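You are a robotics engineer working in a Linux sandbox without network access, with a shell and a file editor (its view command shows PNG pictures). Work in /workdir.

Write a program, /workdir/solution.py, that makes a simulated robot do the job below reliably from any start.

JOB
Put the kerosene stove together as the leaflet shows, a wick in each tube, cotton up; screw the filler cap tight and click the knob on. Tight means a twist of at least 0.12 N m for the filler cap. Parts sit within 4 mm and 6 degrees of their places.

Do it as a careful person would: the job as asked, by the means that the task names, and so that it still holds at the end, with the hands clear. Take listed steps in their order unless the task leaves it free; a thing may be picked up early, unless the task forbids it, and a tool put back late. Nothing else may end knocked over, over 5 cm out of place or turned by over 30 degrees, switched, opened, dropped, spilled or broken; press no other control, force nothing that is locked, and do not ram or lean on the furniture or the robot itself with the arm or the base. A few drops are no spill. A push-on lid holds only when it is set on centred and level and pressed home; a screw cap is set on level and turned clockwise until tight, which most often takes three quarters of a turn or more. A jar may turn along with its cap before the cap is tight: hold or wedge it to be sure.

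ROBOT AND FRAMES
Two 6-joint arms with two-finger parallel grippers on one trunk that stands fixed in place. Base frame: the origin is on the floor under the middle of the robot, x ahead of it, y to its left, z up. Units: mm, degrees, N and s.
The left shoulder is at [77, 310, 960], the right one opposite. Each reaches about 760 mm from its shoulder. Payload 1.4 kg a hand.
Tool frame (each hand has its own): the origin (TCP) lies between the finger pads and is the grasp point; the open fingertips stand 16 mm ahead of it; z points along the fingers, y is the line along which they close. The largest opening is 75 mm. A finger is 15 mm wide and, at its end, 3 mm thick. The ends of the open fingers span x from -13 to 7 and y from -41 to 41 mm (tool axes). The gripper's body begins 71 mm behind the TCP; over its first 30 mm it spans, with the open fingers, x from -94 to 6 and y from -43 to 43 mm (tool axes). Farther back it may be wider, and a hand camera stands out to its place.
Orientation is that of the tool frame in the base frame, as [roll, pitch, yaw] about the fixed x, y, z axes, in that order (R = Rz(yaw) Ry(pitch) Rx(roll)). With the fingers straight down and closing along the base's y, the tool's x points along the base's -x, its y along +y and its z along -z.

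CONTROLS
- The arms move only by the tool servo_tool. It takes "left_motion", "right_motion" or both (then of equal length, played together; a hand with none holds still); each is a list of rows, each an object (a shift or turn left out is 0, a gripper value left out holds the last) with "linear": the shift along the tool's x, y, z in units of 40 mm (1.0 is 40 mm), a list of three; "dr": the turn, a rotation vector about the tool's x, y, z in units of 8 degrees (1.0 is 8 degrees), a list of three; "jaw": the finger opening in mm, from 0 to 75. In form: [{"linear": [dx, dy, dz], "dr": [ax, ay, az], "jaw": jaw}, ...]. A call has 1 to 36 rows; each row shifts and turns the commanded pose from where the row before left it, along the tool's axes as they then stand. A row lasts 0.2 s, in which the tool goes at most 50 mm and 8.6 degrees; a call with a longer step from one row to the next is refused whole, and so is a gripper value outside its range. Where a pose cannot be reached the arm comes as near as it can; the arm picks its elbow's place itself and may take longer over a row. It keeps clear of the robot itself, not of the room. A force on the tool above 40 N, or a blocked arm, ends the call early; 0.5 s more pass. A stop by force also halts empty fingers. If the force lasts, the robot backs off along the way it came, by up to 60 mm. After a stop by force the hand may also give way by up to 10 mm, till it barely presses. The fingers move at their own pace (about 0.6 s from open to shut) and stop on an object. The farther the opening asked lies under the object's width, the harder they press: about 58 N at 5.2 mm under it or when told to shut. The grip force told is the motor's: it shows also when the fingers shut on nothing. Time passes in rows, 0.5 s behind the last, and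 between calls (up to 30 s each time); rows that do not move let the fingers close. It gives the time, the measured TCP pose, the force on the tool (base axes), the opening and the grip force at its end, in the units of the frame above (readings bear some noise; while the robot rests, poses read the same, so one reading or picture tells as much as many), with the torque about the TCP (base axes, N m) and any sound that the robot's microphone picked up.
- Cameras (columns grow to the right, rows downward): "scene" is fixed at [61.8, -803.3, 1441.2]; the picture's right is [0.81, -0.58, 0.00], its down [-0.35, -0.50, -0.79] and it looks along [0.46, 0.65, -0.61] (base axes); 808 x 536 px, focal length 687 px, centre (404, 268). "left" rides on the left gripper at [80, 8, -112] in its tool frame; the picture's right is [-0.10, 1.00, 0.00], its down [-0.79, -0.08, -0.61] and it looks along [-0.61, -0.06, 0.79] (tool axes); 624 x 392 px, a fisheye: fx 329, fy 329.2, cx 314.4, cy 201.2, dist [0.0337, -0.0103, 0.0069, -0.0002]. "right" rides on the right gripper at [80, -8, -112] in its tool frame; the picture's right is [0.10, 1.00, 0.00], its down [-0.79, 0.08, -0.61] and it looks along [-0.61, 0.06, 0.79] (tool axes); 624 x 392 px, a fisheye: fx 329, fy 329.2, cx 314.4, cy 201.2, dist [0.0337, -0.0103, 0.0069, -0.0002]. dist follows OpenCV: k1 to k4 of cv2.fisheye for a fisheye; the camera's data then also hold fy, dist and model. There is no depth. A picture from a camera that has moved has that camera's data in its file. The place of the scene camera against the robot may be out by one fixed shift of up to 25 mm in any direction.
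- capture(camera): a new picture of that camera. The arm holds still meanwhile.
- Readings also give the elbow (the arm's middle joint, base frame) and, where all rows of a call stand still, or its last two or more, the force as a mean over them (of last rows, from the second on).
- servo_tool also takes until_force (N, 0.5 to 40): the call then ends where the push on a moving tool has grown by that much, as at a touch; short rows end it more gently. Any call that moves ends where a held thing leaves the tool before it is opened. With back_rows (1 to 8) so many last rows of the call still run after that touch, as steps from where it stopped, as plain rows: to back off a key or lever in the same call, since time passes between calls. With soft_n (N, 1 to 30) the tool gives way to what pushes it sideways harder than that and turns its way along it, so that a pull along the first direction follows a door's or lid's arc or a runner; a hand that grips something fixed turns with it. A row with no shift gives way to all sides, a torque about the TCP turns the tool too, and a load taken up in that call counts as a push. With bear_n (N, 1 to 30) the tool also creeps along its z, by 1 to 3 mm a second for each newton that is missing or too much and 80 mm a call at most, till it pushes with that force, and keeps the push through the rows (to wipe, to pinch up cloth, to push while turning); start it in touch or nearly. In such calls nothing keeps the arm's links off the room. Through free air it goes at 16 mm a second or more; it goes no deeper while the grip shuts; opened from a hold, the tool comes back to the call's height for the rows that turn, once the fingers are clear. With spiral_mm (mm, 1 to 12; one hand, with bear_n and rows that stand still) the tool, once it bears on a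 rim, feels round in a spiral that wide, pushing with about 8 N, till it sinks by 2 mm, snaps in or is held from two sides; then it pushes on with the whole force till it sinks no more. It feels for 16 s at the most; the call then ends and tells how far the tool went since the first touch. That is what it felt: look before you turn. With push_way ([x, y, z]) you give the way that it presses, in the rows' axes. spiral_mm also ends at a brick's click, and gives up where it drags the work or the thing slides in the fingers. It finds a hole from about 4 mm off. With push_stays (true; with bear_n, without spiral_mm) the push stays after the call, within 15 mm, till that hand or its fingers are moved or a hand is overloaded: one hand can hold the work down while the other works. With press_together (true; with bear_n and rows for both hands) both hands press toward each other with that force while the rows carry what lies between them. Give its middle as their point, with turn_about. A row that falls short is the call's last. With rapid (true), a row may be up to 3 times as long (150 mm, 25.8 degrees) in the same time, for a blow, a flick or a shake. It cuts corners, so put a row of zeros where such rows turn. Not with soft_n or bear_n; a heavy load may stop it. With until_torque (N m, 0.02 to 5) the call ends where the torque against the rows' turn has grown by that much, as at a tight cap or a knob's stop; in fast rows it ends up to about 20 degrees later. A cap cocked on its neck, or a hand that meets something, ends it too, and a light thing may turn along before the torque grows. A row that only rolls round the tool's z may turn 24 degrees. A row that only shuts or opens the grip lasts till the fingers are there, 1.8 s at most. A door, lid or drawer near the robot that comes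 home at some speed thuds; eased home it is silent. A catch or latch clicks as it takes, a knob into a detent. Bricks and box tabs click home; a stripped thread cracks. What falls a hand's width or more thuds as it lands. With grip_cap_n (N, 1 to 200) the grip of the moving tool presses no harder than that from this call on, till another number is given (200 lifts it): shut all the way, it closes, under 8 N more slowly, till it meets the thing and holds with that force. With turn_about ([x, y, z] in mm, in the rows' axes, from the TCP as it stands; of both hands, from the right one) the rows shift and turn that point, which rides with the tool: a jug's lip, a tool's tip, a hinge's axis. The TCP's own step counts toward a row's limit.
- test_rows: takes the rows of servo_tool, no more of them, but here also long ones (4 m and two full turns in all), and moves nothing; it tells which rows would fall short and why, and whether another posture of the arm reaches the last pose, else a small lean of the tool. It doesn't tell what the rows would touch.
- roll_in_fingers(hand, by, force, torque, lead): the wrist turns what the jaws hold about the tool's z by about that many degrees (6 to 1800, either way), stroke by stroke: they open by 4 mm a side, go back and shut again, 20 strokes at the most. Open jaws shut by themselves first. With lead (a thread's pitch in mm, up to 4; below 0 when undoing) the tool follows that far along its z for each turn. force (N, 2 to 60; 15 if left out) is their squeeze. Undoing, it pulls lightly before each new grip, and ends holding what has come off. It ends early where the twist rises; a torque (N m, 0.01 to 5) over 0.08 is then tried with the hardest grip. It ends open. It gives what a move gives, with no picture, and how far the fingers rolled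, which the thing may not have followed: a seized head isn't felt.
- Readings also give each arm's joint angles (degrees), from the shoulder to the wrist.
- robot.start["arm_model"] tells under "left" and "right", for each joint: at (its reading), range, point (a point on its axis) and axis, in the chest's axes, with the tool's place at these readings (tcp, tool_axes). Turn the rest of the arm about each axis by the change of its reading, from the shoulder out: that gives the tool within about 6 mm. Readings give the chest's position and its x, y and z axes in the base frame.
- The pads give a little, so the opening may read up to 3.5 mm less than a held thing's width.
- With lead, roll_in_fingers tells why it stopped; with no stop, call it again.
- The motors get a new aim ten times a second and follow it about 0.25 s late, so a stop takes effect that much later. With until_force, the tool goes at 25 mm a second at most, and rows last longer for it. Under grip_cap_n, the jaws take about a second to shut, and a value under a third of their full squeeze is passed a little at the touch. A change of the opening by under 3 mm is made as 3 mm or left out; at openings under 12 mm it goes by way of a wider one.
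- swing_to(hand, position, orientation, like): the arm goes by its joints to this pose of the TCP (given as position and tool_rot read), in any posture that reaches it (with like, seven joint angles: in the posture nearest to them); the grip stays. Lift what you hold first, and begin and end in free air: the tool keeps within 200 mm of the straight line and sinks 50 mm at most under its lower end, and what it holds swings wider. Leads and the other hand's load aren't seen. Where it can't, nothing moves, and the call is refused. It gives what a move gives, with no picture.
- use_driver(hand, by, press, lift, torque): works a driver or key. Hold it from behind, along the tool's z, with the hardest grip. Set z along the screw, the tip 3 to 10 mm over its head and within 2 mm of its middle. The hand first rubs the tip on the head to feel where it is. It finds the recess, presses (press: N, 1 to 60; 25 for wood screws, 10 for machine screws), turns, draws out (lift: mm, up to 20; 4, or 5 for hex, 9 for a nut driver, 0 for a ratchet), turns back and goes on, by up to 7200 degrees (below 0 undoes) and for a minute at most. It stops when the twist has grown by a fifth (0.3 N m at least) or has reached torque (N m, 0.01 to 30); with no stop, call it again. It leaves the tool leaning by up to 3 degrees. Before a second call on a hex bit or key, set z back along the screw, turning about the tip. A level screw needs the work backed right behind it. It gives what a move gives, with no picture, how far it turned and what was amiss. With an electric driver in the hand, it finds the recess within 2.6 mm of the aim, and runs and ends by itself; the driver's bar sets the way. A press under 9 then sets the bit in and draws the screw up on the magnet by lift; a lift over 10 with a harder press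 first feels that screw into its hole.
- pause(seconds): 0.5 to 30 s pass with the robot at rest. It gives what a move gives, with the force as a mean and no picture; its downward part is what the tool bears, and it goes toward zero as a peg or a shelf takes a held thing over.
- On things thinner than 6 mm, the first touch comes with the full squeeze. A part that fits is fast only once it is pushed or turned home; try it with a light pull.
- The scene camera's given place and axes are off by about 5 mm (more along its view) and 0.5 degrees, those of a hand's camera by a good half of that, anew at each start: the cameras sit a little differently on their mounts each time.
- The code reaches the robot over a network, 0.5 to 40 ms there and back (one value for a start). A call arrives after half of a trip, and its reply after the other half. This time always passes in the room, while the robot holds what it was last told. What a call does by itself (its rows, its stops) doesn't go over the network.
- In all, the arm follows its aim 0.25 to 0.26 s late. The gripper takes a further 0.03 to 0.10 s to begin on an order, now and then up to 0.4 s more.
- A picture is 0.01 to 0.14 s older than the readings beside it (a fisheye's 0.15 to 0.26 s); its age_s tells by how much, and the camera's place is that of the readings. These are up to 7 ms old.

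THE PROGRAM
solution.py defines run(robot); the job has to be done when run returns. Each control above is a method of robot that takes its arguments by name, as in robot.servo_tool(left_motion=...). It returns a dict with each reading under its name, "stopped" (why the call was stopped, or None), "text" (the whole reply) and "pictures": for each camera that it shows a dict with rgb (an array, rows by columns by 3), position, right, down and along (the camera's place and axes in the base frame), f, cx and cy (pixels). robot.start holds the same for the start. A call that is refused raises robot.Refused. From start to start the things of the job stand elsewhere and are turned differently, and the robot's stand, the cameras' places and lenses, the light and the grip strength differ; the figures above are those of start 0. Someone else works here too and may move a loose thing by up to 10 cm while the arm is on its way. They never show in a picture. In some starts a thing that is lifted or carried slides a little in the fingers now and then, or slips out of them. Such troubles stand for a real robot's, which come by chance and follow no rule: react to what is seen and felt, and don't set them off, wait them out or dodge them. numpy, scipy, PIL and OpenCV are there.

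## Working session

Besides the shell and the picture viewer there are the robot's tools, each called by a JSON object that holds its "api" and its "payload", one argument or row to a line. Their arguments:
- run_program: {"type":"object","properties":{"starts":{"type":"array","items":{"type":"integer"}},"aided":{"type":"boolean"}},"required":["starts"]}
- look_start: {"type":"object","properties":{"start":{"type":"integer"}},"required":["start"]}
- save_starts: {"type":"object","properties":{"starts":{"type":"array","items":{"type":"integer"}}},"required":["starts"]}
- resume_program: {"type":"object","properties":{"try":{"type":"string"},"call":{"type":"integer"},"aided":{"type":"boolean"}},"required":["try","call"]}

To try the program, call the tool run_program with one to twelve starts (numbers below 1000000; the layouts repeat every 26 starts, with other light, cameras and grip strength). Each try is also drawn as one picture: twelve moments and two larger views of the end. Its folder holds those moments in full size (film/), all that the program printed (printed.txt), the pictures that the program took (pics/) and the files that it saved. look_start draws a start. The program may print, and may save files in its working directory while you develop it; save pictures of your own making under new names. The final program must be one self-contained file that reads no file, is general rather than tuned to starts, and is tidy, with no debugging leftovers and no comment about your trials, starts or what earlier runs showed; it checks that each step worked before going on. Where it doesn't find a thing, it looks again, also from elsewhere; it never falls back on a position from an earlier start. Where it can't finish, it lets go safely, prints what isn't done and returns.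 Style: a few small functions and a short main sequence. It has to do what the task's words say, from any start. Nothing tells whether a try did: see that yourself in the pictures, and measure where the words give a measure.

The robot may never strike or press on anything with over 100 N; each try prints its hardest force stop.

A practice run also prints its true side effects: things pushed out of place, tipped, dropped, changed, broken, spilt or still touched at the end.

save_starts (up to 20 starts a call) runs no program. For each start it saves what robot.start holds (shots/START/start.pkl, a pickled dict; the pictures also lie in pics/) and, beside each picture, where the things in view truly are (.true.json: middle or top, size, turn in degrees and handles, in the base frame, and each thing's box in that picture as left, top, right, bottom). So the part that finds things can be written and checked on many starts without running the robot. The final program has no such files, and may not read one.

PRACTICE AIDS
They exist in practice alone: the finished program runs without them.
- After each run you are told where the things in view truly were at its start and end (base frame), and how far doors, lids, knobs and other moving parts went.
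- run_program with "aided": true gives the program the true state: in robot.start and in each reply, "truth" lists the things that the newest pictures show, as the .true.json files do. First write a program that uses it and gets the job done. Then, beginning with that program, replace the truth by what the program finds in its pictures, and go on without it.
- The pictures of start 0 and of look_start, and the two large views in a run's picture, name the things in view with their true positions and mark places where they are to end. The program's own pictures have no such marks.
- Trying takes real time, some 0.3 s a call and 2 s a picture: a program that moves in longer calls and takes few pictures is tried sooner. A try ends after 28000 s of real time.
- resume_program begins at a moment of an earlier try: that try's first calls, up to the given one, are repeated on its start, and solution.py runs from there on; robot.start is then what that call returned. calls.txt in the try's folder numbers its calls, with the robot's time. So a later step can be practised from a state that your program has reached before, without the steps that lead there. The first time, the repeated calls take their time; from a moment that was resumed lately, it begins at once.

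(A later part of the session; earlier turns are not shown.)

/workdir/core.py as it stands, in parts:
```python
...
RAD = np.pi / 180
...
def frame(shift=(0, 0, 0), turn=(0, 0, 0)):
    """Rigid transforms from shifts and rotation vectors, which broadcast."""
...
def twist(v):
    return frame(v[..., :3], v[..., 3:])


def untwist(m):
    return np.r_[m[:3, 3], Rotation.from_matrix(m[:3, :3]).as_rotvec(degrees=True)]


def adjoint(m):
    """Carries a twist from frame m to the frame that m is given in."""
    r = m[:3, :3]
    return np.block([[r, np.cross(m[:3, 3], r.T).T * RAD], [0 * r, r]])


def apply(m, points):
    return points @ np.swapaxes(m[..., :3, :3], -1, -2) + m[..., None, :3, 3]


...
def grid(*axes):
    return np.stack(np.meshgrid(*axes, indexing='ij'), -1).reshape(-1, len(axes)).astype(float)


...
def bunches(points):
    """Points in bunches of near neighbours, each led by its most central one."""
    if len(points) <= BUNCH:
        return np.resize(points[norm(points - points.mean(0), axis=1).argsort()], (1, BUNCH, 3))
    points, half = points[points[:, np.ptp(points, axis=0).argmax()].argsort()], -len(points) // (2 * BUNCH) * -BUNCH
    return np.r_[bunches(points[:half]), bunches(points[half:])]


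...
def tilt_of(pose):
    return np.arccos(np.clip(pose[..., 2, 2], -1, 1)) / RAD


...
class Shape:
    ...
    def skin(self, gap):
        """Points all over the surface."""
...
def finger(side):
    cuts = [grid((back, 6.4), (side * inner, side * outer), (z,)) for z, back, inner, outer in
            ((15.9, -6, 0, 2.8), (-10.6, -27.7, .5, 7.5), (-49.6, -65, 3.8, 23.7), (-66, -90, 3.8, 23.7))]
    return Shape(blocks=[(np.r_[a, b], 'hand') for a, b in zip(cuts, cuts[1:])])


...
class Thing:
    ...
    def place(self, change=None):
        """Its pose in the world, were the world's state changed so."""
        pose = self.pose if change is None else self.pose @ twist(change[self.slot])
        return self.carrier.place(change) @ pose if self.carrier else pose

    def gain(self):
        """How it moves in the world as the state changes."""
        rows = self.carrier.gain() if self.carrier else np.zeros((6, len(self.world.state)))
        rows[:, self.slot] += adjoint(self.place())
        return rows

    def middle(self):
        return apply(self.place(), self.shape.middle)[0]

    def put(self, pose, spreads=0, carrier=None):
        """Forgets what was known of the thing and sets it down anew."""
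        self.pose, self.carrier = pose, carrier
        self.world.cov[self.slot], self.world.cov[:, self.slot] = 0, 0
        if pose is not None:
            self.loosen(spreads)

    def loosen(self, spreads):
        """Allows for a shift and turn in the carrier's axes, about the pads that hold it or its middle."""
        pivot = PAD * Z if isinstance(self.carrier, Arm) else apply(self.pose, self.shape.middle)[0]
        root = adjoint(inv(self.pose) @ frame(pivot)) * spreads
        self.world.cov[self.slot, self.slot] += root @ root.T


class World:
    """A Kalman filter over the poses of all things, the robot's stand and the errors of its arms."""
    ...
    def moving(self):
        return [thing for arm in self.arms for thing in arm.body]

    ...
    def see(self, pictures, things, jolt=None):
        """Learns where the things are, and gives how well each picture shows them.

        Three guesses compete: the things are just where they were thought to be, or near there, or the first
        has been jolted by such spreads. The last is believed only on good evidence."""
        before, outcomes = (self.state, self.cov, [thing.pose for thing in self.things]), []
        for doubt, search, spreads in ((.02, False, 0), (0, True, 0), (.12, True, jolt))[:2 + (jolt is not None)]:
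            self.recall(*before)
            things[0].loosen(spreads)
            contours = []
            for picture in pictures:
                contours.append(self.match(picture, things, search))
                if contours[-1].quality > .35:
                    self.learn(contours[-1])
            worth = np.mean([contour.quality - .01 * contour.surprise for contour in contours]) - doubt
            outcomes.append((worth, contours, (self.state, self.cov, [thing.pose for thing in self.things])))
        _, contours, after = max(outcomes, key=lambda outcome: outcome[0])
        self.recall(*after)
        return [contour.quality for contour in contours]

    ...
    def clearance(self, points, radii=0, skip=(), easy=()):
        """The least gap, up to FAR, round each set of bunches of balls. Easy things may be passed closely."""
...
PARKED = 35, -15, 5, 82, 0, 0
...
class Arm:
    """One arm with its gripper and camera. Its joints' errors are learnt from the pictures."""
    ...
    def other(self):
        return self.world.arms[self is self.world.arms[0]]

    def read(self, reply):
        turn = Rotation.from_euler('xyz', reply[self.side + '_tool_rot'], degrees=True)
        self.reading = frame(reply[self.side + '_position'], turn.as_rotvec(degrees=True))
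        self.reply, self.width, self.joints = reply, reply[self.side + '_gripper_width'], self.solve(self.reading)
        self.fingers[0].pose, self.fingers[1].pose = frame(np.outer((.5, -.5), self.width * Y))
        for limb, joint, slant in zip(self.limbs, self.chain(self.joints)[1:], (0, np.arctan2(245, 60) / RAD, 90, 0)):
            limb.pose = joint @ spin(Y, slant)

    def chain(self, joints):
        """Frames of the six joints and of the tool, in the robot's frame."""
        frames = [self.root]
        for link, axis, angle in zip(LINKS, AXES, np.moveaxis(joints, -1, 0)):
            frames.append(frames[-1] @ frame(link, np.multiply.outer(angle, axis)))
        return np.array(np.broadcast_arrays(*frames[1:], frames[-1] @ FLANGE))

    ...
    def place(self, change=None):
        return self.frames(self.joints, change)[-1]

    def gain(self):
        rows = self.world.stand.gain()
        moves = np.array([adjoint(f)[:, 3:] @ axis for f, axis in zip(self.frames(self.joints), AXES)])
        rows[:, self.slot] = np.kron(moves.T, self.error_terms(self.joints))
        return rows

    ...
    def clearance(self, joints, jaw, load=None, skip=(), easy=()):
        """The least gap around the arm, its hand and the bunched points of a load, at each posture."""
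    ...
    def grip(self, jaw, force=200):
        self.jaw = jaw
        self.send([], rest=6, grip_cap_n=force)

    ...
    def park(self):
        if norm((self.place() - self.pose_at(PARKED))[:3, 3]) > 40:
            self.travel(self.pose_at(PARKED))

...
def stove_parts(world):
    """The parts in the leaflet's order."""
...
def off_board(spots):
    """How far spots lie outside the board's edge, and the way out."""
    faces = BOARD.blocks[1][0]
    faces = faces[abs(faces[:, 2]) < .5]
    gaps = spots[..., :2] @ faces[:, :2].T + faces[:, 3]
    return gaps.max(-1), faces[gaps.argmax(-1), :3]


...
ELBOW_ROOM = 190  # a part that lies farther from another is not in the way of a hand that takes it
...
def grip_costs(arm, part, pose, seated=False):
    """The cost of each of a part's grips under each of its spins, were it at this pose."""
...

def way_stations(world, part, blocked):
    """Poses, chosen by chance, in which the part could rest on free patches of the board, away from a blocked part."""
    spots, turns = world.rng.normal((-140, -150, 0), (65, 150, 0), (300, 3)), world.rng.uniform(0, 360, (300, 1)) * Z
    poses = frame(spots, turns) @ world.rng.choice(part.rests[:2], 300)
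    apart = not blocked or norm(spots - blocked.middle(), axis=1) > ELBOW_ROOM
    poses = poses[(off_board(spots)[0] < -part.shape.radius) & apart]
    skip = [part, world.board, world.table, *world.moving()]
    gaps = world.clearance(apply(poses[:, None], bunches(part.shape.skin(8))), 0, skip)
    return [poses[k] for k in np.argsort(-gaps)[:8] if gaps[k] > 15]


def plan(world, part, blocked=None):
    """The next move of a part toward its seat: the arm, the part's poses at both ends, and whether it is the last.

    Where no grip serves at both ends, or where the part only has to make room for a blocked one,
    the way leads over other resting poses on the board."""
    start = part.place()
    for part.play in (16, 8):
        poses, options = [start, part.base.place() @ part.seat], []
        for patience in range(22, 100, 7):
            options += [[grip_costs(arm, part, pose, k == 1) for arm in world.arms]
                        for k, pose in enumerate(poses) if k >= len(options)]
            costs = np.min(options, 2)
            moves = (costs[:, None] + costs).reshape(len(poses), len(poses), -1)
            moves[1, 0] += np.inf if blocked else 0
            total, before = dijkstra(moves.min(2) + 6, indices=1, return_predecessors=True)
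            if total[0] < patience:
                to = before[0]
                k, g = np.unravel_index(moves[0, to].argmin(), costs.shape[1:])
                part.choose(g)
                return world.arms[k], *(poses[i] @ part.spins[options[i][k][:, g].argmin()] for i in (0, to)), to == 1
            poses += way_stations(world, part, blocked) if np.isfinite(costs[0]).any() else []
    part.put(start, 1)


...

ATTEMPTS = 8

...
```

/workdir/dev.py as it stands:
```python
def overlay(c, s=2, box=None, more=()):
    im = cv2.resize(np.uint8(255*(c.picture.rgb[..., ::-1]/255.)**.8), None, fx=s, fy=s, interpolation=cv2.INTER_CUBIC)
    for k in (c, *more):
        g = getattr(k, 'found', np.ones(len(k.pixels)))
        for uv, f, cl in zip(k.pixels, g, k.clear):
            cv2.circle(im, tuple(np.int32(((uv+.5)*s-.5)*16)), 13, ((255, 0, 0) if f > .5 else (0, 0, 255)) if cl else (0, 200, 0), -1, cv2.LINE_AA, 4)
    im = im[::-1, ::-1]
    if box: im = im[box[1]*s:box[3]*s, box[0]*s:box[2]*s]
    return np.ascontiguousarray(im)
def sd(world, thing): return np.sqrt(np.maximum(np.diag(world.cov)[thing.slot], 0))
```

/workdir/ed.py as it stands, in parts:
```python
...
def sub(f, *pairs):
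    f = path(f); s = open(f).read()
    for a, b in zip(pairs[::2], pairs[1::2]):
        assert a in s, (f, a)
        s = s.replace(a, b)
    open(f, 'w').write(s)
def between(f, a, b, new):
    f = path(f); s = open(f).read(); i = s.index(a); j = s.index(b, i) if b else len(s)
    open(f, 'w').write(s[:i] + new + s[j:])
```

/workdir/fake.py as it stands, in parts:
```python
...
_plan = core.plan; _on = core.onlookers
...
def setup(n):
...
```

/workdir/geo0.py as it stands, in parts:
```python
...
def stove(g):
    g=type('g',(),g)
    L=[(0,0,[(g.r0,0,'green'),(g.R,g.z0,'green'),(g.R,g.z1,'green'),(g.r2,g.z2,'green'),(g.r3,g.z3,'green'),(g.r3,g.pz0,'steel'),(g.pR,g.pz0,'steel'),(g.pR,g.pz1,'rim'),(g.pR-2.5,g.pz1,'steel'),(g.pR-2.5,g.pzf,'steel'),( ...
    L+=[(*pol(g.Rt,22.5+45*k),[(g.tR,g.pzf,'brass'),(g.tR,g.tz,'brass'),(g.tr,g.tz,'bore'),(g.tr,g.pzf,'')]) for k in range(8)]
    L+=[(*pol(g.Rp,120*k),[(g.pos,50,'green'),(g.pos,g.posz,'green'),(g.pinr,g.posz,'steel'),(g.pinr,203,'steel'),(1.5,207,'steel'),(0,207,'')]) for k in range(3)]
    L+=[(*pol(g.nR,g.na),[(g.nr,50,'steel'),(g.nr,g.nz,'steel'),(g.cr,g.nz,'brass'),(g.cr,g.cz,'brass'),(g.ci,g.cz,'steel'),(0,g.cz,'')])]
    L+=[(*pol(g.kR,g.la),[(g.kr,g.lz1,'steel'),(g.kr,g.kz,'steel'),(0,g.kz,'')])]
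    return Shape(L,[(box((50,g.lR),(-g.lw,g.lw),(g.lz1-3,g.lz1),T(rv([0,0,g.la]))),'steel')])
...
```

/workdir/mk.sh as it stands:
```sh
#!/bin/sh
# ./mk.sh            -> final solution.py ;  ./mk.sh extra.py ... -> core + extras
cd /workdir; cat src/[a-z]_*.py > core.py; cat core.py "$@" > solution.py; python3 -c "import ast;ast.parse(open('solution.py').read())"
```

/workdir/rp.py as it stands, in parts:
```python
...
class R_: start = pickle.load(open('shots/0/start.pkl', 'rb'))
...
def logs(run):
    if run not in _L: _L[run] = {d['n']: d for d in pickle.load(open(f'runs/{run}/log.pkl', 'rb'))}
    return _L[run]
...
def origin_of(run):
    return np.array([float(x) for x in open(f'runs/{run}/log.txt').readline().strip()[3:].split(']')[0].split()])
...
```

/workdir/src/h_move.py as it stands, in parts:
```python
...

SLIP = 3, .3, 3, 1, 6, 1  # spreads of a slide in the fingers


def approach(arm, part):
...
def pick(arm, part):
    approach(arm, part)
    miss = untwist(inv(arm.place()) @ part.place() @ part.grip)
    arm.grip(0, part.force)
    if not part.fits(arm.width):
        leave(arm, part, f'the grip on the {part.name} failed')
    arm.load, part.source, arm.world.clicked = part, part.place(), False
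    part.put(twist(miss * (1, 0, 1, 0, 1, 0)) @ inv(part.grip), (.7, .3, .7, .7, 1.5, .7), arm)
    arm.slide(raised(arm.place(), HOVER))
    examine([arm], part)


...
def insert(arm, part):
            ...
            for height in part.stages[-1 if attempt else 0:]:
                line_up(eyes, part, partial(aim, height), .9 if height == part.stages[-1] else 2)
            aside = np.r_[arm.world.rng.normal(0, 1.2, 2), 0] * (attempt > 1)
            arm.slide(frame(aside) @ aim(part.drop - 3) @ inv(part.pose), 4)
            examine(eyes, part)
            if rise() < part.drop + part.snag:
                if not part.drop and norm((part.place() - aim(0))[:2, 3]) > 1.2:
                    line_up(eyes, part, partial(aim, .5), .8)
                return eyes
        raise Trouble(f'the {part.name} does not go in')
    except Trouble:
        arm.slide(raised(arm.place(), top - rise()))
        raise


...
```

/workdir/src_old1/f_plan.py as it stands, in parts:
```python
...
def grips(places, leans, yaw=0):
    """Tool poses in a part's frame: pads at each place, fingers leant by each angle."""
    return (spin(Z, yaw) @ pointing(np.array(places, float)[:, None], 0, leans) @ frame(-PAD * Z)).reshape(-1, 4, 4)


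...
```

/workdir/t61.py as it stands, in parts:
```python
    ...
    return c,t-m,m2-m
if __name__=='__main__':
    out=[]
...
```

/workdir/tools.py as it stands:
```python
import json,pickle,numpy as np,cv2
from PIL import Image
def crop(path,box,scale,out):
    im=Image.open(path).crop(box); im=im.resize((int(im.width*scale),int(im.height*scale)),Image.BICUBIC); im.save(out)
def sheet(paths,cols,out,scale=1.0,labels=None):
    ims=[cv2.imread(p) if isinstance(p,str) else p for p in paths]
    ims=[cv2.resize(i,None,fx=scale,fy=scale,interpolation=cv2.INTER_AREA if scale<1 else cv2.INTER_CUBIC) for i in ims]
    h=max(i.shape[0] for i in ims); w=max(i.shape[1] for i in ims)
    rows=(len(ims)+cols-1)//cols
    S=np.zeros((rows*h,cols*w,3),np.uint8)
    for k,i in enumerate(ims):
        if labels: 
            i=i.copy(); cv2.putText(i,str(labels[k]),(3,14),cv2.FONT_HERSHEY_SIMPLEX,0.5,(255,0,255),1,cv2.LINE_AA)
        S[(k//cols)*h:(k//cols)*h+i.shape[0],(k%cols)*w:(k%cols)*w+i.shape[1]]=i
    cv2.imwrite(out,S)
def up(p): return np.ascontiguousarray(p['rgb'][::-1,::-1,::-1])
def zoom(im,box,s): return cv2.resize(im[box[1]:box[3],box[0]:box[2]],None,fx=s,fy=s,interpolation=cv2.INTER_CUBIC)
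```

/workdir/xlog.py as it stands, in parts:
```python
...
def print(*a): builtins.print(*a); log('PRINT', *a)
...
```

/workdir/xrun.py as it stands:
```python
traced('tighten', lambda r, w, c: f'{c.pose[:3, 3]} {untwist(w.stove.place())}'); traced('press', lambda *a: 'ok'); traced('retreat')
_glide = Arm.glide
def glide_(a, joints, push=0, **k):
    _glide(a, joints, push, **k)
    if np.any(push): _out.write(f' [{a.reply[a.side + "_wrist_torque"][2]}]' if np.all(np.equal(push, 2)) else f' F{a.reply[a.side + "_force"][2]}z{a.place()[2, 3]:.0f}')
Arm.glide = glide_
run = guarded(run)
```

View /workdir/v/a.png

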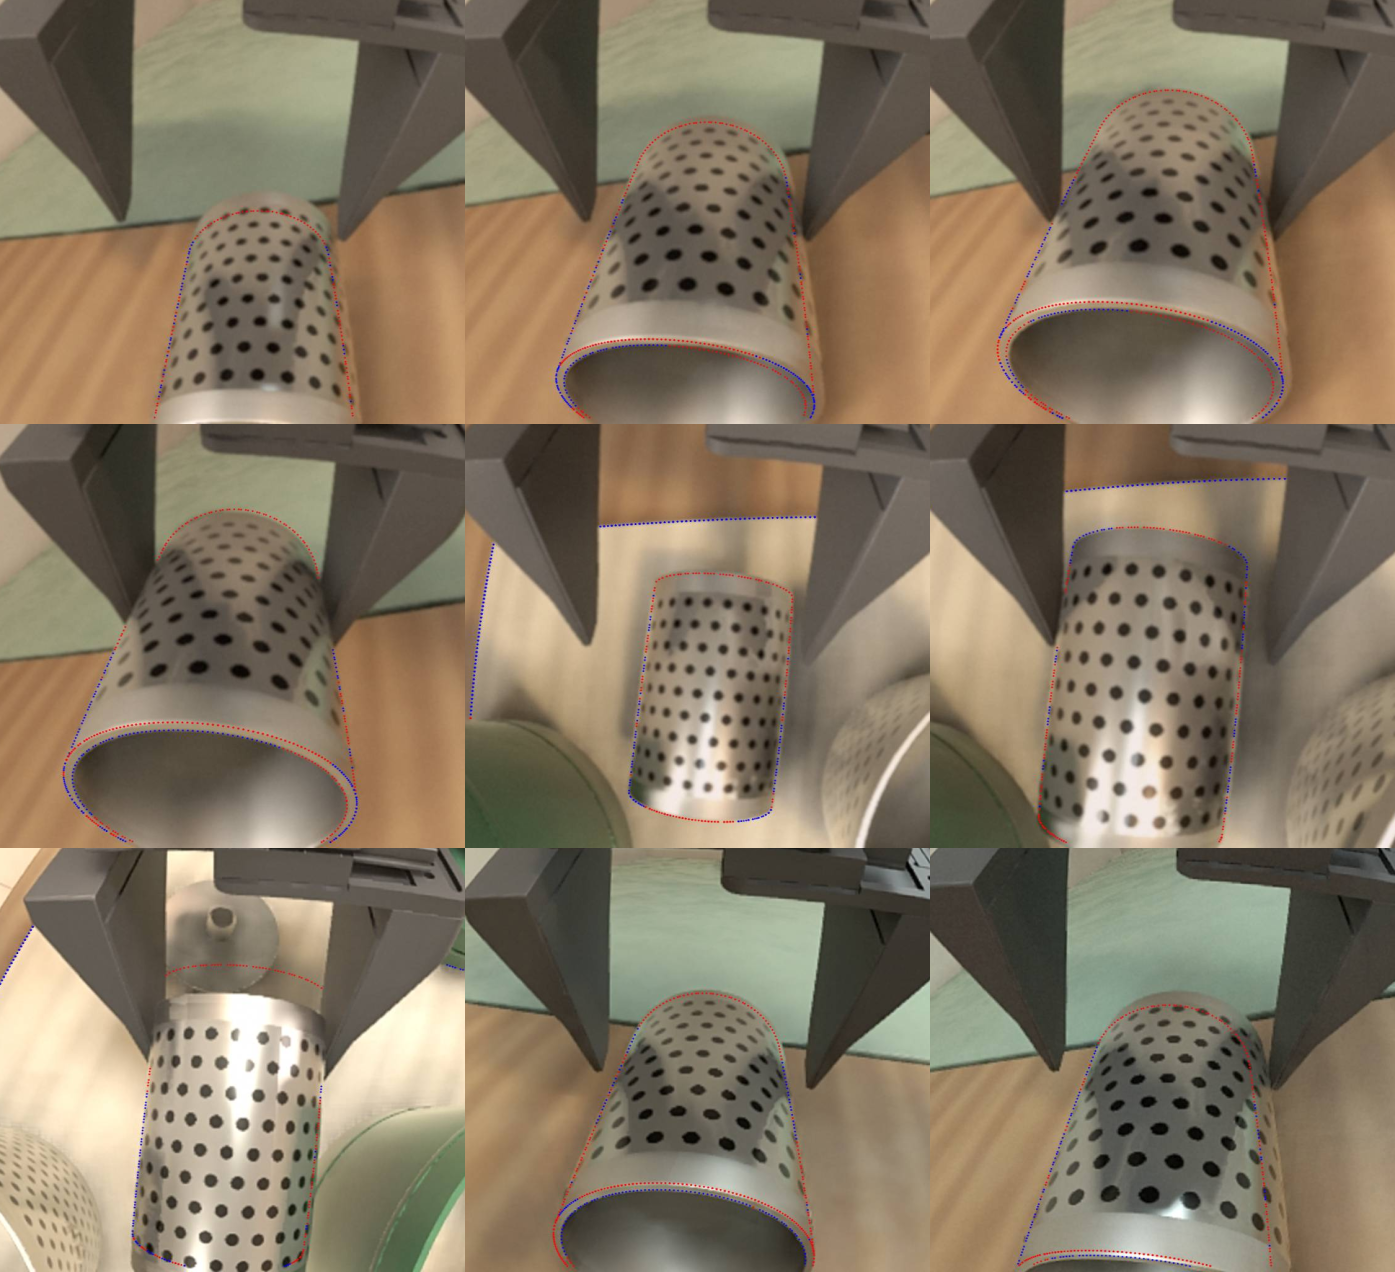

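```bash
cd /workdir && export OMP_NUM_THREADS=1 && cp -r src src_039 && cat ed.py && python3 - <<'E'
from ed import *
sub('b_shapes', """    cuts = [grid((back, 6.4), (side * inner, side * outer), (z,)) for z, back, inner, outer in
            ((15.9, -6, 0, 2.8), (-10.6, -27.7, .5, 7.5), (-49.6, -65, 3.8, 23.7), (-66, -90, 3.8, 23.7))]
""", """    sections = ((15.9, -6, 0, 2.8), (-10.6, -27.7, .5, 7.5), (-46, -61.6, 3.5, 22.2), (-48, -88, 3.8, 23.7),
                (-66, -90, 3.8, 23.7))
    cuts = [grid((back, 6.4), (side * inner, side * outer), (z,)) for z, back, inner, outer in sections]
""")
sub('d_world', "if contours[-1].quality > .35:", "if contours[-1].quality > (.35 if len(contours[-1].found) < 150 else .25):")
sub('d_world', """    def middle(self):
""", """    def doubt(self, other):
        \"\"\"Spreads of its pose against another thing or an arm, in that one's axes.\"\"\"
        rows = adjoint(inv(other.place())) @ (self.gain() - other.gain())
        return np.sqrt(abs(np.diag(rows @ self.world.cov @ rows.T)))

    def middle(self):
""")
sub('h_move', """    miss = untwist(inv(arm.place()) @ part.place() @ part.grip)
    arm.grip(0, part.force)
""", """    unsquared = np.array((1, 0, 1, 0, 1, 0))
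    miss, doubt = untwist(inv(arm.place()) @ part.place() @ part.grip) * unsquared, part.doubt(arm) * unsquared
    arm.grip(0, part.force)
""", """    part.put(twist(miss * (1, 0, 1, 0, 1, 0)) @ inv(part.grip), (.7, .3, .7, .7, 1.5, .7), arm)
""", """    part.put(twist(miss) @ inv(part.grip), np.maximum(doubt, (.7, .3, .7, .7, 1.5, .7)), arm)
""", """                return eyes
        raise""", """                return eyes
            part.loosen(SLIP)
        raise""")
sub('i_main', 'ATTEMPTS = 8', 'ATTEMPTS = 12')
E
sed -i 's/^    unsquared = np.array((1, 0, 1, 0, 1, 0))\n//' src/h_move.py; python3 - <<'E'
from ed import *
sub('h_move', """    unsquared = np.array((1, 0, 1, 0, 1, 0))
    miss, doubt = untwist(inv(arm.place()) @ part.place() @ part.grip) * unsquared, part.doubt(arm) * unsquared
""", """    miss, doubt = untwist(inv(arm.place()) @ part.place() @ part.grip) * FREE, part.doubt(arm) * FREE
""", """SLIP = 3, .3, 3, 1, 6, 1  # spreads of a slide in the fingers
""", """SLIP = 3, .3, 3, 1, 6, 1  # spreads of a slide in the fingers
FREE = 1, 0, 1, 0, 1, 0  # the shifts and turns of a part that the closing fingers leave as they are
""")
E
./mk.sh dev.py xlog.py xrun.py
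(V=1 python3 fake.py 0 2 4 6 8 10 12 14 16 18 20 22 24 > v/fk0.txt 2>&1 &) ; (V=1 python3 fake.py 1 3 5 7 9 11 13 15 17 19 21 23 25 > v/fk1.txt 2>&1 &) ; sleep 560; cat v/fk0.txt v/fk1.txt
```

```text
import glob
def path(f): return f if '.' in f else glob.glob(f'/workdir/src/{f}*')[0]
def sub(f, *pairs):
    f = path(f); s = open(f).read()
    for a, b in zip(pairs[::2], pairs[1::2]):
        assert a in s, (f, a)
        s = s.replace(a, b)
    open(f, 'w').write(s)
def between(f, a, b, new):
    f = path(f); s = open(f).read(); i = s.index(a); j = s.index(b, i) if b else len(s)
    open(f, 'w').write(s[:i] + new + s[j:])
0: filler:r(51,15)(-20,15)[7s] turn:r(80,45)120z12 knob:r(-77,24)(-90,-65)[3s] wick:r(70,35)(20,35)[5s] wick:r(70,35)(20,35)[5s] wick:r(60,35)(30,35)[5s] wick:r(70,30)(20,30)[4s] wick:r(60,35)(50,35)[4s] wick:r(60,40)(-40,40)[4s] wick:r(60,35)(20,35)[4s] wick:r(60,40)(-10,40)[4s] inner:r(-28,35)(20,35) flame:r(31,30)(20,30) outer:r(-57,40)(40,40) heat:r(14,45)(50,45) pan:r(30,40)(30,40) | 65s 232 calls
2: filler:l(-11,15)(-40,15)[5s] turn:r(90,45)120z12 knob:l(-92,24)(-160,-65)[4s] wick:r(70,35)(20,35)[5s] wick:r(70,35)(20,35)[5s] wick:r(70,35)(30,35)[5s] wick:r(70,30)(30,30)[4s] wick:r(70,35)(50,35)[4s] wick:l(10,35)(-50,35)[4s] wick:l(10,25)(-60,25)[4s] wick:l(30,30)(-50,30)[4s] inner:r(-38,35)(30,35) flame:r(56,30)(30,30) outer:r(-40,40)(50,40) heat:r(24,45)(50,45) pan:l(13,30)(-30,30) | 68s 237 calls
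4: filler:r(32,5)(-20,5)[6s] turn:r(80,45)120z12 knob:r(50,10)(60,20)*[-204.  -90.]E[10s] knob:r(-30,-30)(-40,60)[4s] wick:r(70,30)(-0,30)[7s] wick:r(70,30)(10,30)[7s] wick:r(80,20)(30,20)[7s] wick:r(80,20)(20,20)[7s] wick:r(90,15)(-30,15)[6s] wick:r(90,15)(30,15)[8s] wick:r(80,20)(10,20)[9s] wick:r(60,20)(-10,20)[8s] inner:r(-23,25)(20,25)[3s] flame:r(-43,20)(20,20) outer:r(-57,30)(30,30) heat:r(26,30)(50,30) pan:r(30,20)(30,20) | 106s 242 calls
6: filler:l(-89,20)(-50,20)[6s] turn:l(-20,5)100z12 knob:r(95,44)(140,-45)[4s] wick:r(70,30)(-0,30)[5s] wick:r(70,30)(20,30)[5s] wick:r(80,20)(40,20)[6s] wick:r(80,20)(30,20)[5s] wick:l(-60,15)(-30,15)[5s] wick:l(-100,30)(-60,30)[4s] wick:l(-50,10)(-40,10)[5s] wick:l(90,20)(-50,20)[5s] inner:r(-16,20)(40,20)[4s] flame:l(-77,25)(-40,25) outer:r(-33,30)(50,30) heat:r(18,30)(60,30) pan:l(25,20)(-30,20) | 81s 235 calls
8: filler:l(-77,15)(-40,15)[7s] turn:l(-20,5)100z12 knob:r(-48,13)(118,10)*[ -85. -187.][34s] knob:l(-62,45)(-160,-45)[7s] wick:r(70,30)(-0,30)[7s] wick:r(70,30)(20,30)[8s] wick:l(-70,25)(-30,25)[6s] wick:r(70,25)(30,25)[7s] wick:l(-70,20)(-40,20)[7s] wick:l(-70,35)(-50,35)[7s] wick:l(-60,20)(-50,20)[6s] wick:l(50,25)(-40,25)[5s] inner:r(-24,25)(30,25)[4s] flame:r(71,20)(30,20) outer:r(-32,30)(50,30) heat:r(21,35)(50,35) pan:l(-25,25)(-30,25) | 134s 250 calls
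10: filler:r(16,10)(-20,10)[9s] turn:r(80,45)120z12 knob:r(-0,39)(-90,-50)[5s] wick:r(70,35)(20,35)[8s] wick:r(70,35)(20,35)[8s] wick:r(60,35)(30,35)[8s] wick:r(70,30)(20,30)[7s] wick:r(60,35)(50,35)[6s] wick:r(60,40)(-40,40)[6s] wick:r(60,35)(20,35)[4s] wick:r(60,40)(-10,40)[4s] inner:r(-40,35)(20,35) flame:r(-0,30)(20,30) outer:r(-53,40)(40,40) heat:r(16,45)(50,45) pan:r(30,40)(30,40) | 94s 229 calls
1: filler:l(-75,5)(-30,5)[8s] turn:l(-20,5)100z12 knob:r(174,10)(-12,10)*[-103. -193.][38s] knob:l(-12,50)(-150,-40)[4s]!blind wick:l(-70,30)(-20,30)[5s] wick:r(70,30)(20,30)[5s] wick:l(-70,20)(-30,20)[5s] wick:r(70,30)(30,30)[4s] wick:l(-0,15)(-30,15)[4s] wick:l(60,30)(-60,30)[4s] wick:l(10,15)(-50,15)[5s] wick:l(40,20)(-20,20)[5s] inner:r(-11,30)(40,30) flame:l(-65,25)(-30,25) outer:l(-45,35)(-20,35) heat:r(-2,40)(60,40) pan:l(56,25)(-30,25) | 115s 254 calls
3: filler:l(-53,15)(-40,15)[7s] turn:r(90,45)120z12 knob:r(70,65)(119,-25)*[-191.  -86.][42s] knob:r(119,40)(-80,-50)[4s] wick:r(70,35)(20,35)[5s] wick:r(70,35)(20,35)[5s] wick:r(70,35)(30,35)[4s] wick:r(70,30)(30,30)[4s] wick:r(70,35)(50,35)[6s] wick:l(10,35)(-50,35)[5s] wick:l(10,25)(-60,25)[5s] wick:l(30,30)(-50,30)[4s] inner:r(-7,35)(30,35) flame:r(29,30)(30,30) outer:r(-45,40)(50,40) heat:r(20,37)(50,45) pan:l(-47,30)(-30,30) | 117s 247 calls
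5: filler:r(17,5)(-20,5)[5s] turn:r(90,45)120z12 knob:l(80,-29)(-80,60)[3s] wick:r(70,35)(20,35)[5s] wick:r(70,30)(20,30)[5s] wick:r(70,30)(30,30)[5s] wick:r(70,25)(20,25)[5s] wick:r(70,35)(50,35)[4s] wick:r(60,40)(-40,40)[4s] wick:r(60,35)(30,35)[4s] wick:l(-50,35)(-40,35)[4s] inner:r(24,35)(30,35) flame:r(4,25)(30,25) outer:r(-54,35)(50,35) heat:r(9,40)(50,40) pan:l(7,40)(-30,40) | 69s 236 calls
7: filler:l(-2,5)(-130,5)[5s] turn:r(90,45)120z12 knob:r(-23,6)(-71,5)*[-196. -270.][16s] knob:r(-71,-35)(80,55)[4s] wick:r(70,35)(20,35)[6s] wick:r(70,35)(20,35)[5s] wick:r(70,35)(30,35)[5s] wick:r(70,30)(30,30)[5s] wick:r(70,35)(50,35)[5s] wick:l(10,35)(-50,35)[4s] wick:l(10,25)(-60,25)[5s] wick:l(30,30)(-50,30)[6s] inner:r(68,35)(30,35)[4s] flame:r(30,30)(30,30) outer:r(-14,40)(50,40) heat:r(-0,45)(50,45) pan:l(-42,30)(-30,30) | 95s 248 calls
9: filler:r(33,5)(-20,5)[8s] turn:r(80,45)120z12 knob:r(5,4)(126,5)*[-199.  -40.][22s] knob:r(-54,-25)(70,65)[4s] wick:r(70,30)(-0,30)[6s] wick:r(70,30)(20,30)[6s] wick:r(70,25)(30,25)[6s] wick:r(80,20)(20,20)[8s] wick:r(70,35)(50,35)[8s] wick:r(80,20)(40,20)[8s] wick:r(70,25)(20,25)[6s] wick:r(60,30)(-10,30)[7s] inner:r(5,45)(115,-45)*[-101. -243.] inner:r(-25,25)(20,25)[3s] flame:r(-0,25)(20,25) outer:r(-48,30)(40,30) heat:r(5,35)(50,35) pan:l(-57,45)(-30,45) | 121s 253 calls
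```

```bash
cd /workdir && export OMP_NUM_THREADS=1 && cat > t62.py <<'E'
"""replan a part from a logged moment"""
from rp import *
import core
def stage(run,n):
    d=logs(run)[n]; S=origin_of(run); w=World(); w.stand.put(frame(-S)); w.stove.put(d['things']['stove'])
    w.arms=[Arm(R_,w,s) for s in ('left','right')]
    for a in w.arms:
        j=np.multiply(PARKED,(np.sign(a.root[1,3]),1,1,1,1,1)); T=a.chain(j)[-1]
        a.read({a.side+'_tool_rot':Rotation.from_matrix(T[:3,:3]).as_euler('xyz',degrees=True),a.side+'_position':T[:3,3],a.side+'_gripper_width':75})
    stove_parts(w); P={p.name:p for p in w.parts}
    for k,p in P.items():
        if k in d['things']:
            T=d['things'][k]
            if norm(T[:2,3])<135 and T[2,3]>50: p.put(inv(w.stove.place())@T,0,w.stove)
            else: p.put(T)
    return w,P
if __name__=='__main__':
    w,P=stage(sys.argv[1],int(sys.argv[2])); p=P[sys.argv[3]]; start=p.place(); print(origin_of(sys.argv[1]),{k:q.middle().round() for k,q in P.items() if 'wick' not in k}); print(start)
    for name,pose in (('start',start),('seat',p.base.place()@p.seat)):
        for a in w.arms:
            c=grip_costs(a,p,pose,name=='seat'); best=c.min(0); g=np.argsort(best)[:8]
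            lean=np.arctan2(-p.grips[:,2,0],-p.grips[:,2,2])/RAD
            print(name,a.side,[(round(lean[k]),round(best[k])) for k in g if np.isfinite(best[k])], 'leans',sorted({round(x) for x in lean[np.isfinite(best)]}))
E
python3 t62.py 039_start243 189 'inner sleeve'
```

```text
[ 535. -130.  752.] {'filler cap': array([-89.,  28.,  94.]), 'knob': array([-108.,  -56.,   81.]), 'inner sleeve': array([  23., -488.,   18.]), 'flame spreader': array([-114., -166.,   14.]), 'outer sleeve': array([-137., -353.,   48.]), 'heat shield': array([  39., -238.,   56.]), 'pan support': array([ 19., 294.,  13.])}
[[   0.34    0.94    0.07   19.61]
 [   0.02    0.06   -1.   -444.52]
 [  -0.94    0.34    0.     17.74]
 [   0.      0.      0.      1.  ]]
start left [] leans []
start right [(140, 4), (135, 4), (140, 4), (135, 4), (125, 4), (130, 4), (140, 4), (125, 4)] leans [105, 110, 115, 120, 125, 130, 135, 140, 145]
seat left [(50, 5), (50, 5), (65, 6), (60, 6), (60, 6), (65, 6), (65, 6), (60, 7)] leans [50, 55, 60, 65]
seat right [(30, 2), (25, 2), (35, 2), (30, 3), (25, 3), (40, 3), (30, 3), (25, 3)] leans [20, 25, 30, 35, 40, 45, 50, 55, 60, 65]
```

```bash
cd /workdir && sleep 570; cat v/fk0.txt v/fk1.txt | sed -E 's/ wick:[lr]\([-0-9,]*\)\([-0-9,]*\)(\[[0-9]+s\])?//g' | tail -n +7 | grep -v '^[13579]:'
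```

```text
12: filler:l(-28,-18)(-140,-40)[16s] turn:l(-20,5)100z12 knob:r(112,9)(-66,10)*[-174. -124.][45s] knob:l(-66,45)(-140,-45)[4s]!blind inner:r(-13,20)(40,20)[4s] flame:r(112,40)(50,40) outer:l(-50,30)(-30,30) heat:r(3,35)(60,35) pan:l(12,20)(-30,20) | 137s 257 calls
14: none outer:r(-15,15)(13,15)*[  22. -194.] filler:r(3,-15)(-30,-15)[5s] turn:l(-20,5)100z12 knob:r(107,20)(-12,0)*[-133. -292.]E[20s] knob:r(78,-25)(90,65)[6s] inner:r(-33,20)(30,20)[5s] flame:r(20,15)(30,15) outer:r(-17,30)(40,30) heat:r(-7,30)(50,30) pan:l(3,25)(-30,25) | 134s 258 calls
16: filler:r(171,18)(70,45)[6s] turn:l(-20,5)100z12 knob:r(-46,20)(75,10)*[   1. -211.]E[26s] knob:r(-15,45)(140,-45)[4s] inner:r(-25,25)(30,25)[3s] flame:r(30,25)(30,25) outer:r(-38,30)(50,30) heat:r(10,31)(50,40) pan:l(-33,25)(-30,25) | 103s 251 calls
18: filler:l(-23,60)(-60,60)[12s] turn:r(90,45)120z12 knob:r(-17,49)(-80,-40) inner:r(-1,35)(20,35) flame:r(30,35)(20,35) outer:r(-57,40)(50,40) heat:r(13,45)(50,45) pan:l(43,45)(-30,45) | 69s 231 calls
20: filler:l(-48,15)(-40,15)[7s] turn:r(90,45)120z12 knob:r(147,-29)(70,60)[4s] inner:r(-11,35)(30,35) flame:r(51,30)(30,30) outer:r(-50,40)(50,40) heat:r(-3,45)(50,45) pan:l(-24,30)(-30,30) | 73s 235 calls
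11: filler:r(77,0)(-20,0)[6s] turn:l(-20,5)100z12 knob:r(93,34)(-90,-55)[4s] inner:r(-22,20)(30,20)[3s] flame:l(-80,30)(-50,30) outer:r(-80,30)(40,30) heat:r(6,30)(50,30) pan:l(-45,25)(-30,25) | 80s 242 calls
13: filler:l(-9,-6)(-150,-35)[6s] turn:l(-20,5)100z12 knob:r(-117,30)(140,-60)[4s] inner:r(-18,25)(30,25) flame:r(57,25)(30,25) outer:r(-30,30)(50,30) heat:r(14,35)(50,35) pan:l(2,25)(-30,25) | 78s 236 calls
15: filler:r(39,10)(-20,10)[11s] turn:r(80,45)120z12 knob:r(-59,-11)(74,-10)*[-184. -376.][47s] knob:r(-106,-30)(-30,60)[3s] inner:r(-31,20)(20,20) flame:r(40,20)(20,20) outer:r(-34,30)(30,30) heat:r(-0,30)(50,30) pan:l(29,40)(-30,40) | 136s 245 calls
17: filler:l(-4,5)(-30,5)[5s] turn:l(-20,5)100z12 knob:r(85,-29)(80,60)[5s] inner:r(10,40)(40,40) flame:l(-50,30)(-30,30) outer:r(-44,45)(50,45) heat:r(33,45)(60,45) pan:l(-40,25)(-30,25) | 68s 240 calls
19: filler:r(70,5)(-20,5)[5s] turn:l(-20,5)100z12 knob:r(84,24)(-80,-65)[3s] inner:r(-25,20)(30,20)[3s] flame:r(-54,15)(30,15) outer:r(-68,30)(40,30) heat:r(24,30)(50,30) pan:l(-64,25)(-30,25) | 83s 240 calls
21: filler:r(-65,15)(-20,15)[4s] turn:r(80,45)120z12 knob:r(-31,44)(-90,-45) inner:r(-64,20)(20,20) flame:r(37,15)(20,15) outer:r(-63,30)(30,30) heat:r(-0,30)(50,30) pan:r(60,35)(30,35) | 74s 230 calls
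23: filler:r(56,15)(-20,15)[5s] turn:r(80,45)120z12 knob:r(127,-34)(60,55)[3s] inner:r(-28,20)(20,20) flame:r(-9,15)(20,15) outer:r(-71,30)(30,30) heat:r(-0,30)(50,30) pan:r(7,25)(30,25) | 80s 230 calls
```

```bash
cd /workdir && sleep 120; cat v/fk0.txt v/fk1.txt | sed -E 's/ wick:[lr]\([-0-9,]*\)\([-0-9,]*\)(\[[0-9]+s\])?//g' | grep '^2[245]\|##'; pgrep -f fake.py
```

```text
22: filler:r(11,20)(-20,20)[8s] turn:r(90,45)120z12 knob:r(33,41)(-54,40)*[-199.  -40.][33s] knob:r(-54,-25)(60,65)[5s] inner:r(7,50)(-124,-40)*[ -21. -339.][16s] inner:r(6,35)(20,35) flame:r(20,35)(20,35) outer:r(-40,40)(50,40) heat:r(19,45)(50,45) pan:l(2,45)(-30,45) | 118s 253 calls
3860
3862
```

```bash
cd /workdir && sleep 150; cat v/fk0.txt v/fk1.txt | sed -E 's/ wick:[lr]\([-0-9,]*\)\([-0-9,]*\)(\[[0-9]+s\])?//g' | grep '^2[45]\|##'; pgrep -f fake.py
```

```text
24: filler:r(9,-2)(140,-30)[5s] turn:r(90,45)120z12 knob:r(96,-35)(59,55)*[-168. -211.][43s] knob:r(-31,0)(100,10)*[ -84. -197.]E[31s] knob:r(10,35)(-80,-55)[4s] inner:r(6,25)(59,25)*[-174. -253.][56s] inner:r(59,-25)(61,65)*[-119. -200.][29s] inner:r(1,20)(30,20)[4s] flame:r(71,20)(30,20) outer:r(-42,30)(40,30) heat:r(11,35)(50,35) pan:l(31,30)(-30,30) | 256s 277 calls
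25: filler:r(89,15)(-20,15)[5s] turn:r(70,40)120z12 knob:r(86,6)(-62,5)*[-191.  -58.][26s] knob:r(-62,-25)(80,65)[3s] none ##inner sleeve: no grip for the inner sleeve flame:r(20,15)(20,15) outer:r(-67,25)(40,25) heat:r(-15,30)(50,30) pan:r(1,20)(30,20) | 359s 229 calls
```

```bash
cd /workdir && export OMP_NUM_THREADS=1 && cat > t63.py <<'E'
import fake, core, sys, time
from core import *
robot,w,parts=fake.setup(sys.argv[1])
for p in parts[:10]: p.put(p.seat,0,p.base)
for a in w.arms: a.park()
p=parts[10]; start=p.place(); print(-w.stand.pose[:3,3],{q.name:q.middle().round() for q in parts[10:]}, start[:3,2])
lean=np.arctan2(-p.grips[:,2,0],-p.grips[:,2,2])/RAD
def show(name,pose,seat=False):
    s=''; cs=[]
    for a in w.arms:
        best=grip_costs(a,p,pose,seat).min(0); l=sorted({round(x) for x in lean[np.isfinite(best)]}); cs.append(best)
        s+=f' {a.side[0]} {l[:1]+l[-1:]} n{len(l)} c{best.min():.0f}'
    print(name,s); return np.array(cs)
c0=show('start',start); c1=show('seat',p.base.place()@p.seat,True)
for k in range(4):
    for pose in way_stations(w,p,None):
        c=show(f'{pose[:2,3].round()} {"up" if tilt_of(pose)<45 else round(np.arctan2(pose[1,2],pose[0,2])/RAD)}',pose)
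        print('      ->',(c+c0).min().round(),(c+c1).min().round())
E
python3 t63.py 25 | paste - - | cut -c1-220
```

```text
[ 435. -130.  752.] {'inner sleeve': array([  -1., -481.,   17.]), 'flame spreader': array([-115., -165.,   14.]), 'outer sleeve': array([-153., -353.,   48.]), 'heat shield': array([  49., -272.,   56.]), 'pan support':
seat  l [-65, 65] n13 c3 r [-40, 65] n22 c2	[-159. -245.] up  l [60, 65] n2 c5 r [-50, 65] n24 c1
      -> inf 4.0	[-126. -251.] up  l [65, 65] n1 c6 r [-55, 65] n25 c1
      -> inf 3.0	[-123. -249.] up  l [60, 65] n2 c6 r [-50, 55] n22 c1
      -> inf 3.0	[-130. -254.] up  l [65, 65] n1 c6 r [-55, 65] n25 c1
      -> inf 3.0	[-153. -237.] -10  l [] n0 cinf r [100, 125] n6 c2
      -> 3.0 inf	[-144. -239.] up  l [55, 65] n3 c5 r [-55, 65] n25 c1
      -> inf 3.0	[-146. -238.] up  l [55, 65] n3 c5 r [-50, 65] n24 c1
      -> inf 3.0	[-151. -358.] up  l [] n0 cinf r [20, 30] n3 c36
      -> inf 38.0	[ -78. -264.] up  l [] n0 cinf r [-60, 60] n25 c1
      -> inf 3.0	[-151. -243.] up  l [60, 65] n2 c5 r [-55, 65] n25 c1
      -> inf 3.0	[-121. -248.] up  l [60, 65] n2 c6 r [-55, 65] n25 c1
      -> inf 3.0	[ -96. -244.] up  l [65, 65] n1 c6 r [-60, 60] n25 c1
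      -> inf 3.0	[ -78. -262.] 158  l [] n0 cinf r [-105, -70] n8 c3
      -> inf inf	[-135. -239.] -16  l [] n0 cinf r [105, 130] n6 c3
      -> 5.0 inf	[-154. -234.] up  l [55, 65] n3 c5 r [-50, 65] n24 c1
      -> inf 4.0	[ -88. -251.] -64  l [] n0 cinf r [] n0 cinf
      -> inf inf	[-159.  -91.] up  l [25, 65] n9 c3 r [-65, 65] n27 c1
      -> inf 4.0	[-114. -244.] up  l [60, 65] n2 c6 r [-60, 65] n25 c1
      -> inf 3.0	[ -19. -179.] up  l [60, 65] n2 c7 r [-25, 65] n19 c1
      -> inf 3.0	[-190. -197.] -44  l [] n0 cinf r [90, 125] n8 c5
      -> 7.0 inf	[ -22. -169.] up  l [65, 65] n1 c8 r [-20, 65] n18 c1
      -> inf 3.0	[ -70. -248.] up  l [] n0 cinf r [-25, 65] n19 c1
      -> inf 3.0	[ -91. -269.] up  l [] n0 cinf r [-60, 65] n26 c1
      -> inf 3.0	[ -69. -299.] up  l [] n0 cinf r [-55, 65] n25 c1
      -> inf 3.0	[ -84. -283.] up  l [] n0 cinf r [-50, 65] n24 c1
      -> inf 3.0	
```

```bash
cd /workdir && export OMP_NUM_THREADS=1 && cat > t64.py <<'E'
import fake, core, sys, time
from core import *
if '_' in sys.argv[1]:
    import t62; w,P=t62.stage(sys.argv[1],int(sys.argv[2])); p=P['inner sleeve']
else:
    robot,w,parts=fake.setup(sys.argv[1])
    for p in parts[:10]: p.put(p.seat,0,p.base)
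    for a in w.arms: a.park()
    p=parts[10]
start=p.place()
for k in range(4):
    t=time.time(); p.put(start); r=fake._plan(w,p); print(sys.argv[1],'none' if not r else (r[0].side,r[2][:2,3].round(),r[2][:3,2].round(1),p.play),'%.0fs'%(time.time()-t),flush=True)
E
python3 - <<'E'
from ed import *
between('g_plan','def way_stations','def plan(','''def way_stations(world, part, rest, blocked):
    """Poses, chosen by chance, in which the part could rest on free patches of the board, away from a blocked part."""
    spots, turns = world.rng.normal((-140, -150, 0), (65, 150, 0), (300, 3)), world.rng.uniform(0, 360, (300, 1)) * Z
    apart = not blocked or norm(spots - blocked.middle(), axis=1) > ELBOW_ROOM
    poses = (frame(spots, turns) @ rest)[(off_board(spots)[0] < -part.shape.radius) & apart]
    skip = [part, world.board, world.table, *world.moving()]
    gaps = world.clearance(apply(poses[:, None], bunches(part.shape.skin(8))), 0, skip)
    return [poses[k] for k in np.argsort(-gaps)[:5] if gaps[k] > 15]


''')
sub('g_plan',"""            poses += way_stations(world, part, blocked) if np.isfinite(costs[0]).any() else []
""","""            for rest in part.rests[:2] if np.isfinite(costs[0]).any() else ():
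                poses += way_stations(world, part, rest, blocked)
""")
E
./mk.sh dev.py xlog.py xrun.py; (timeout 560 python3 t64.py 25 > v/a.txt 2>&1 &); timeout 560 python3 t64.py 039_start243 189; sleep 5; cat v/a.txt
```

```text
039_start243 ('right', array([-79., 118.]), array([-0.2,  1. ,  0. ]), 16) 52s
039_start243 ('right', array([-160.,  -66.]), array([0., 1., 0.]), 16) 68s
039_start243 ('right', array([-132., -117.]), array([-0.5,  0.9,  0. ]), 16) 42s
039_start243 ('right', array([-178.,  -43.]), array([ 0.5, -0.8,  0. ]), 16) 109s
25 ('right', array([ -52., -204.]), array([-0.6, -0.8,  0. ]), 16) 73s
25 ('right', array([ -68., -298.]), array([-0.,  1.,  0.]), 16) 33s
25 ('right', array([ -70., -301.]), array([-0.4,  0.9,  0. ]), 16) 66s
25 ('right', array([ -38., -174.]), array([-0.4, -0.9,  0. ]), 16) 89s
```

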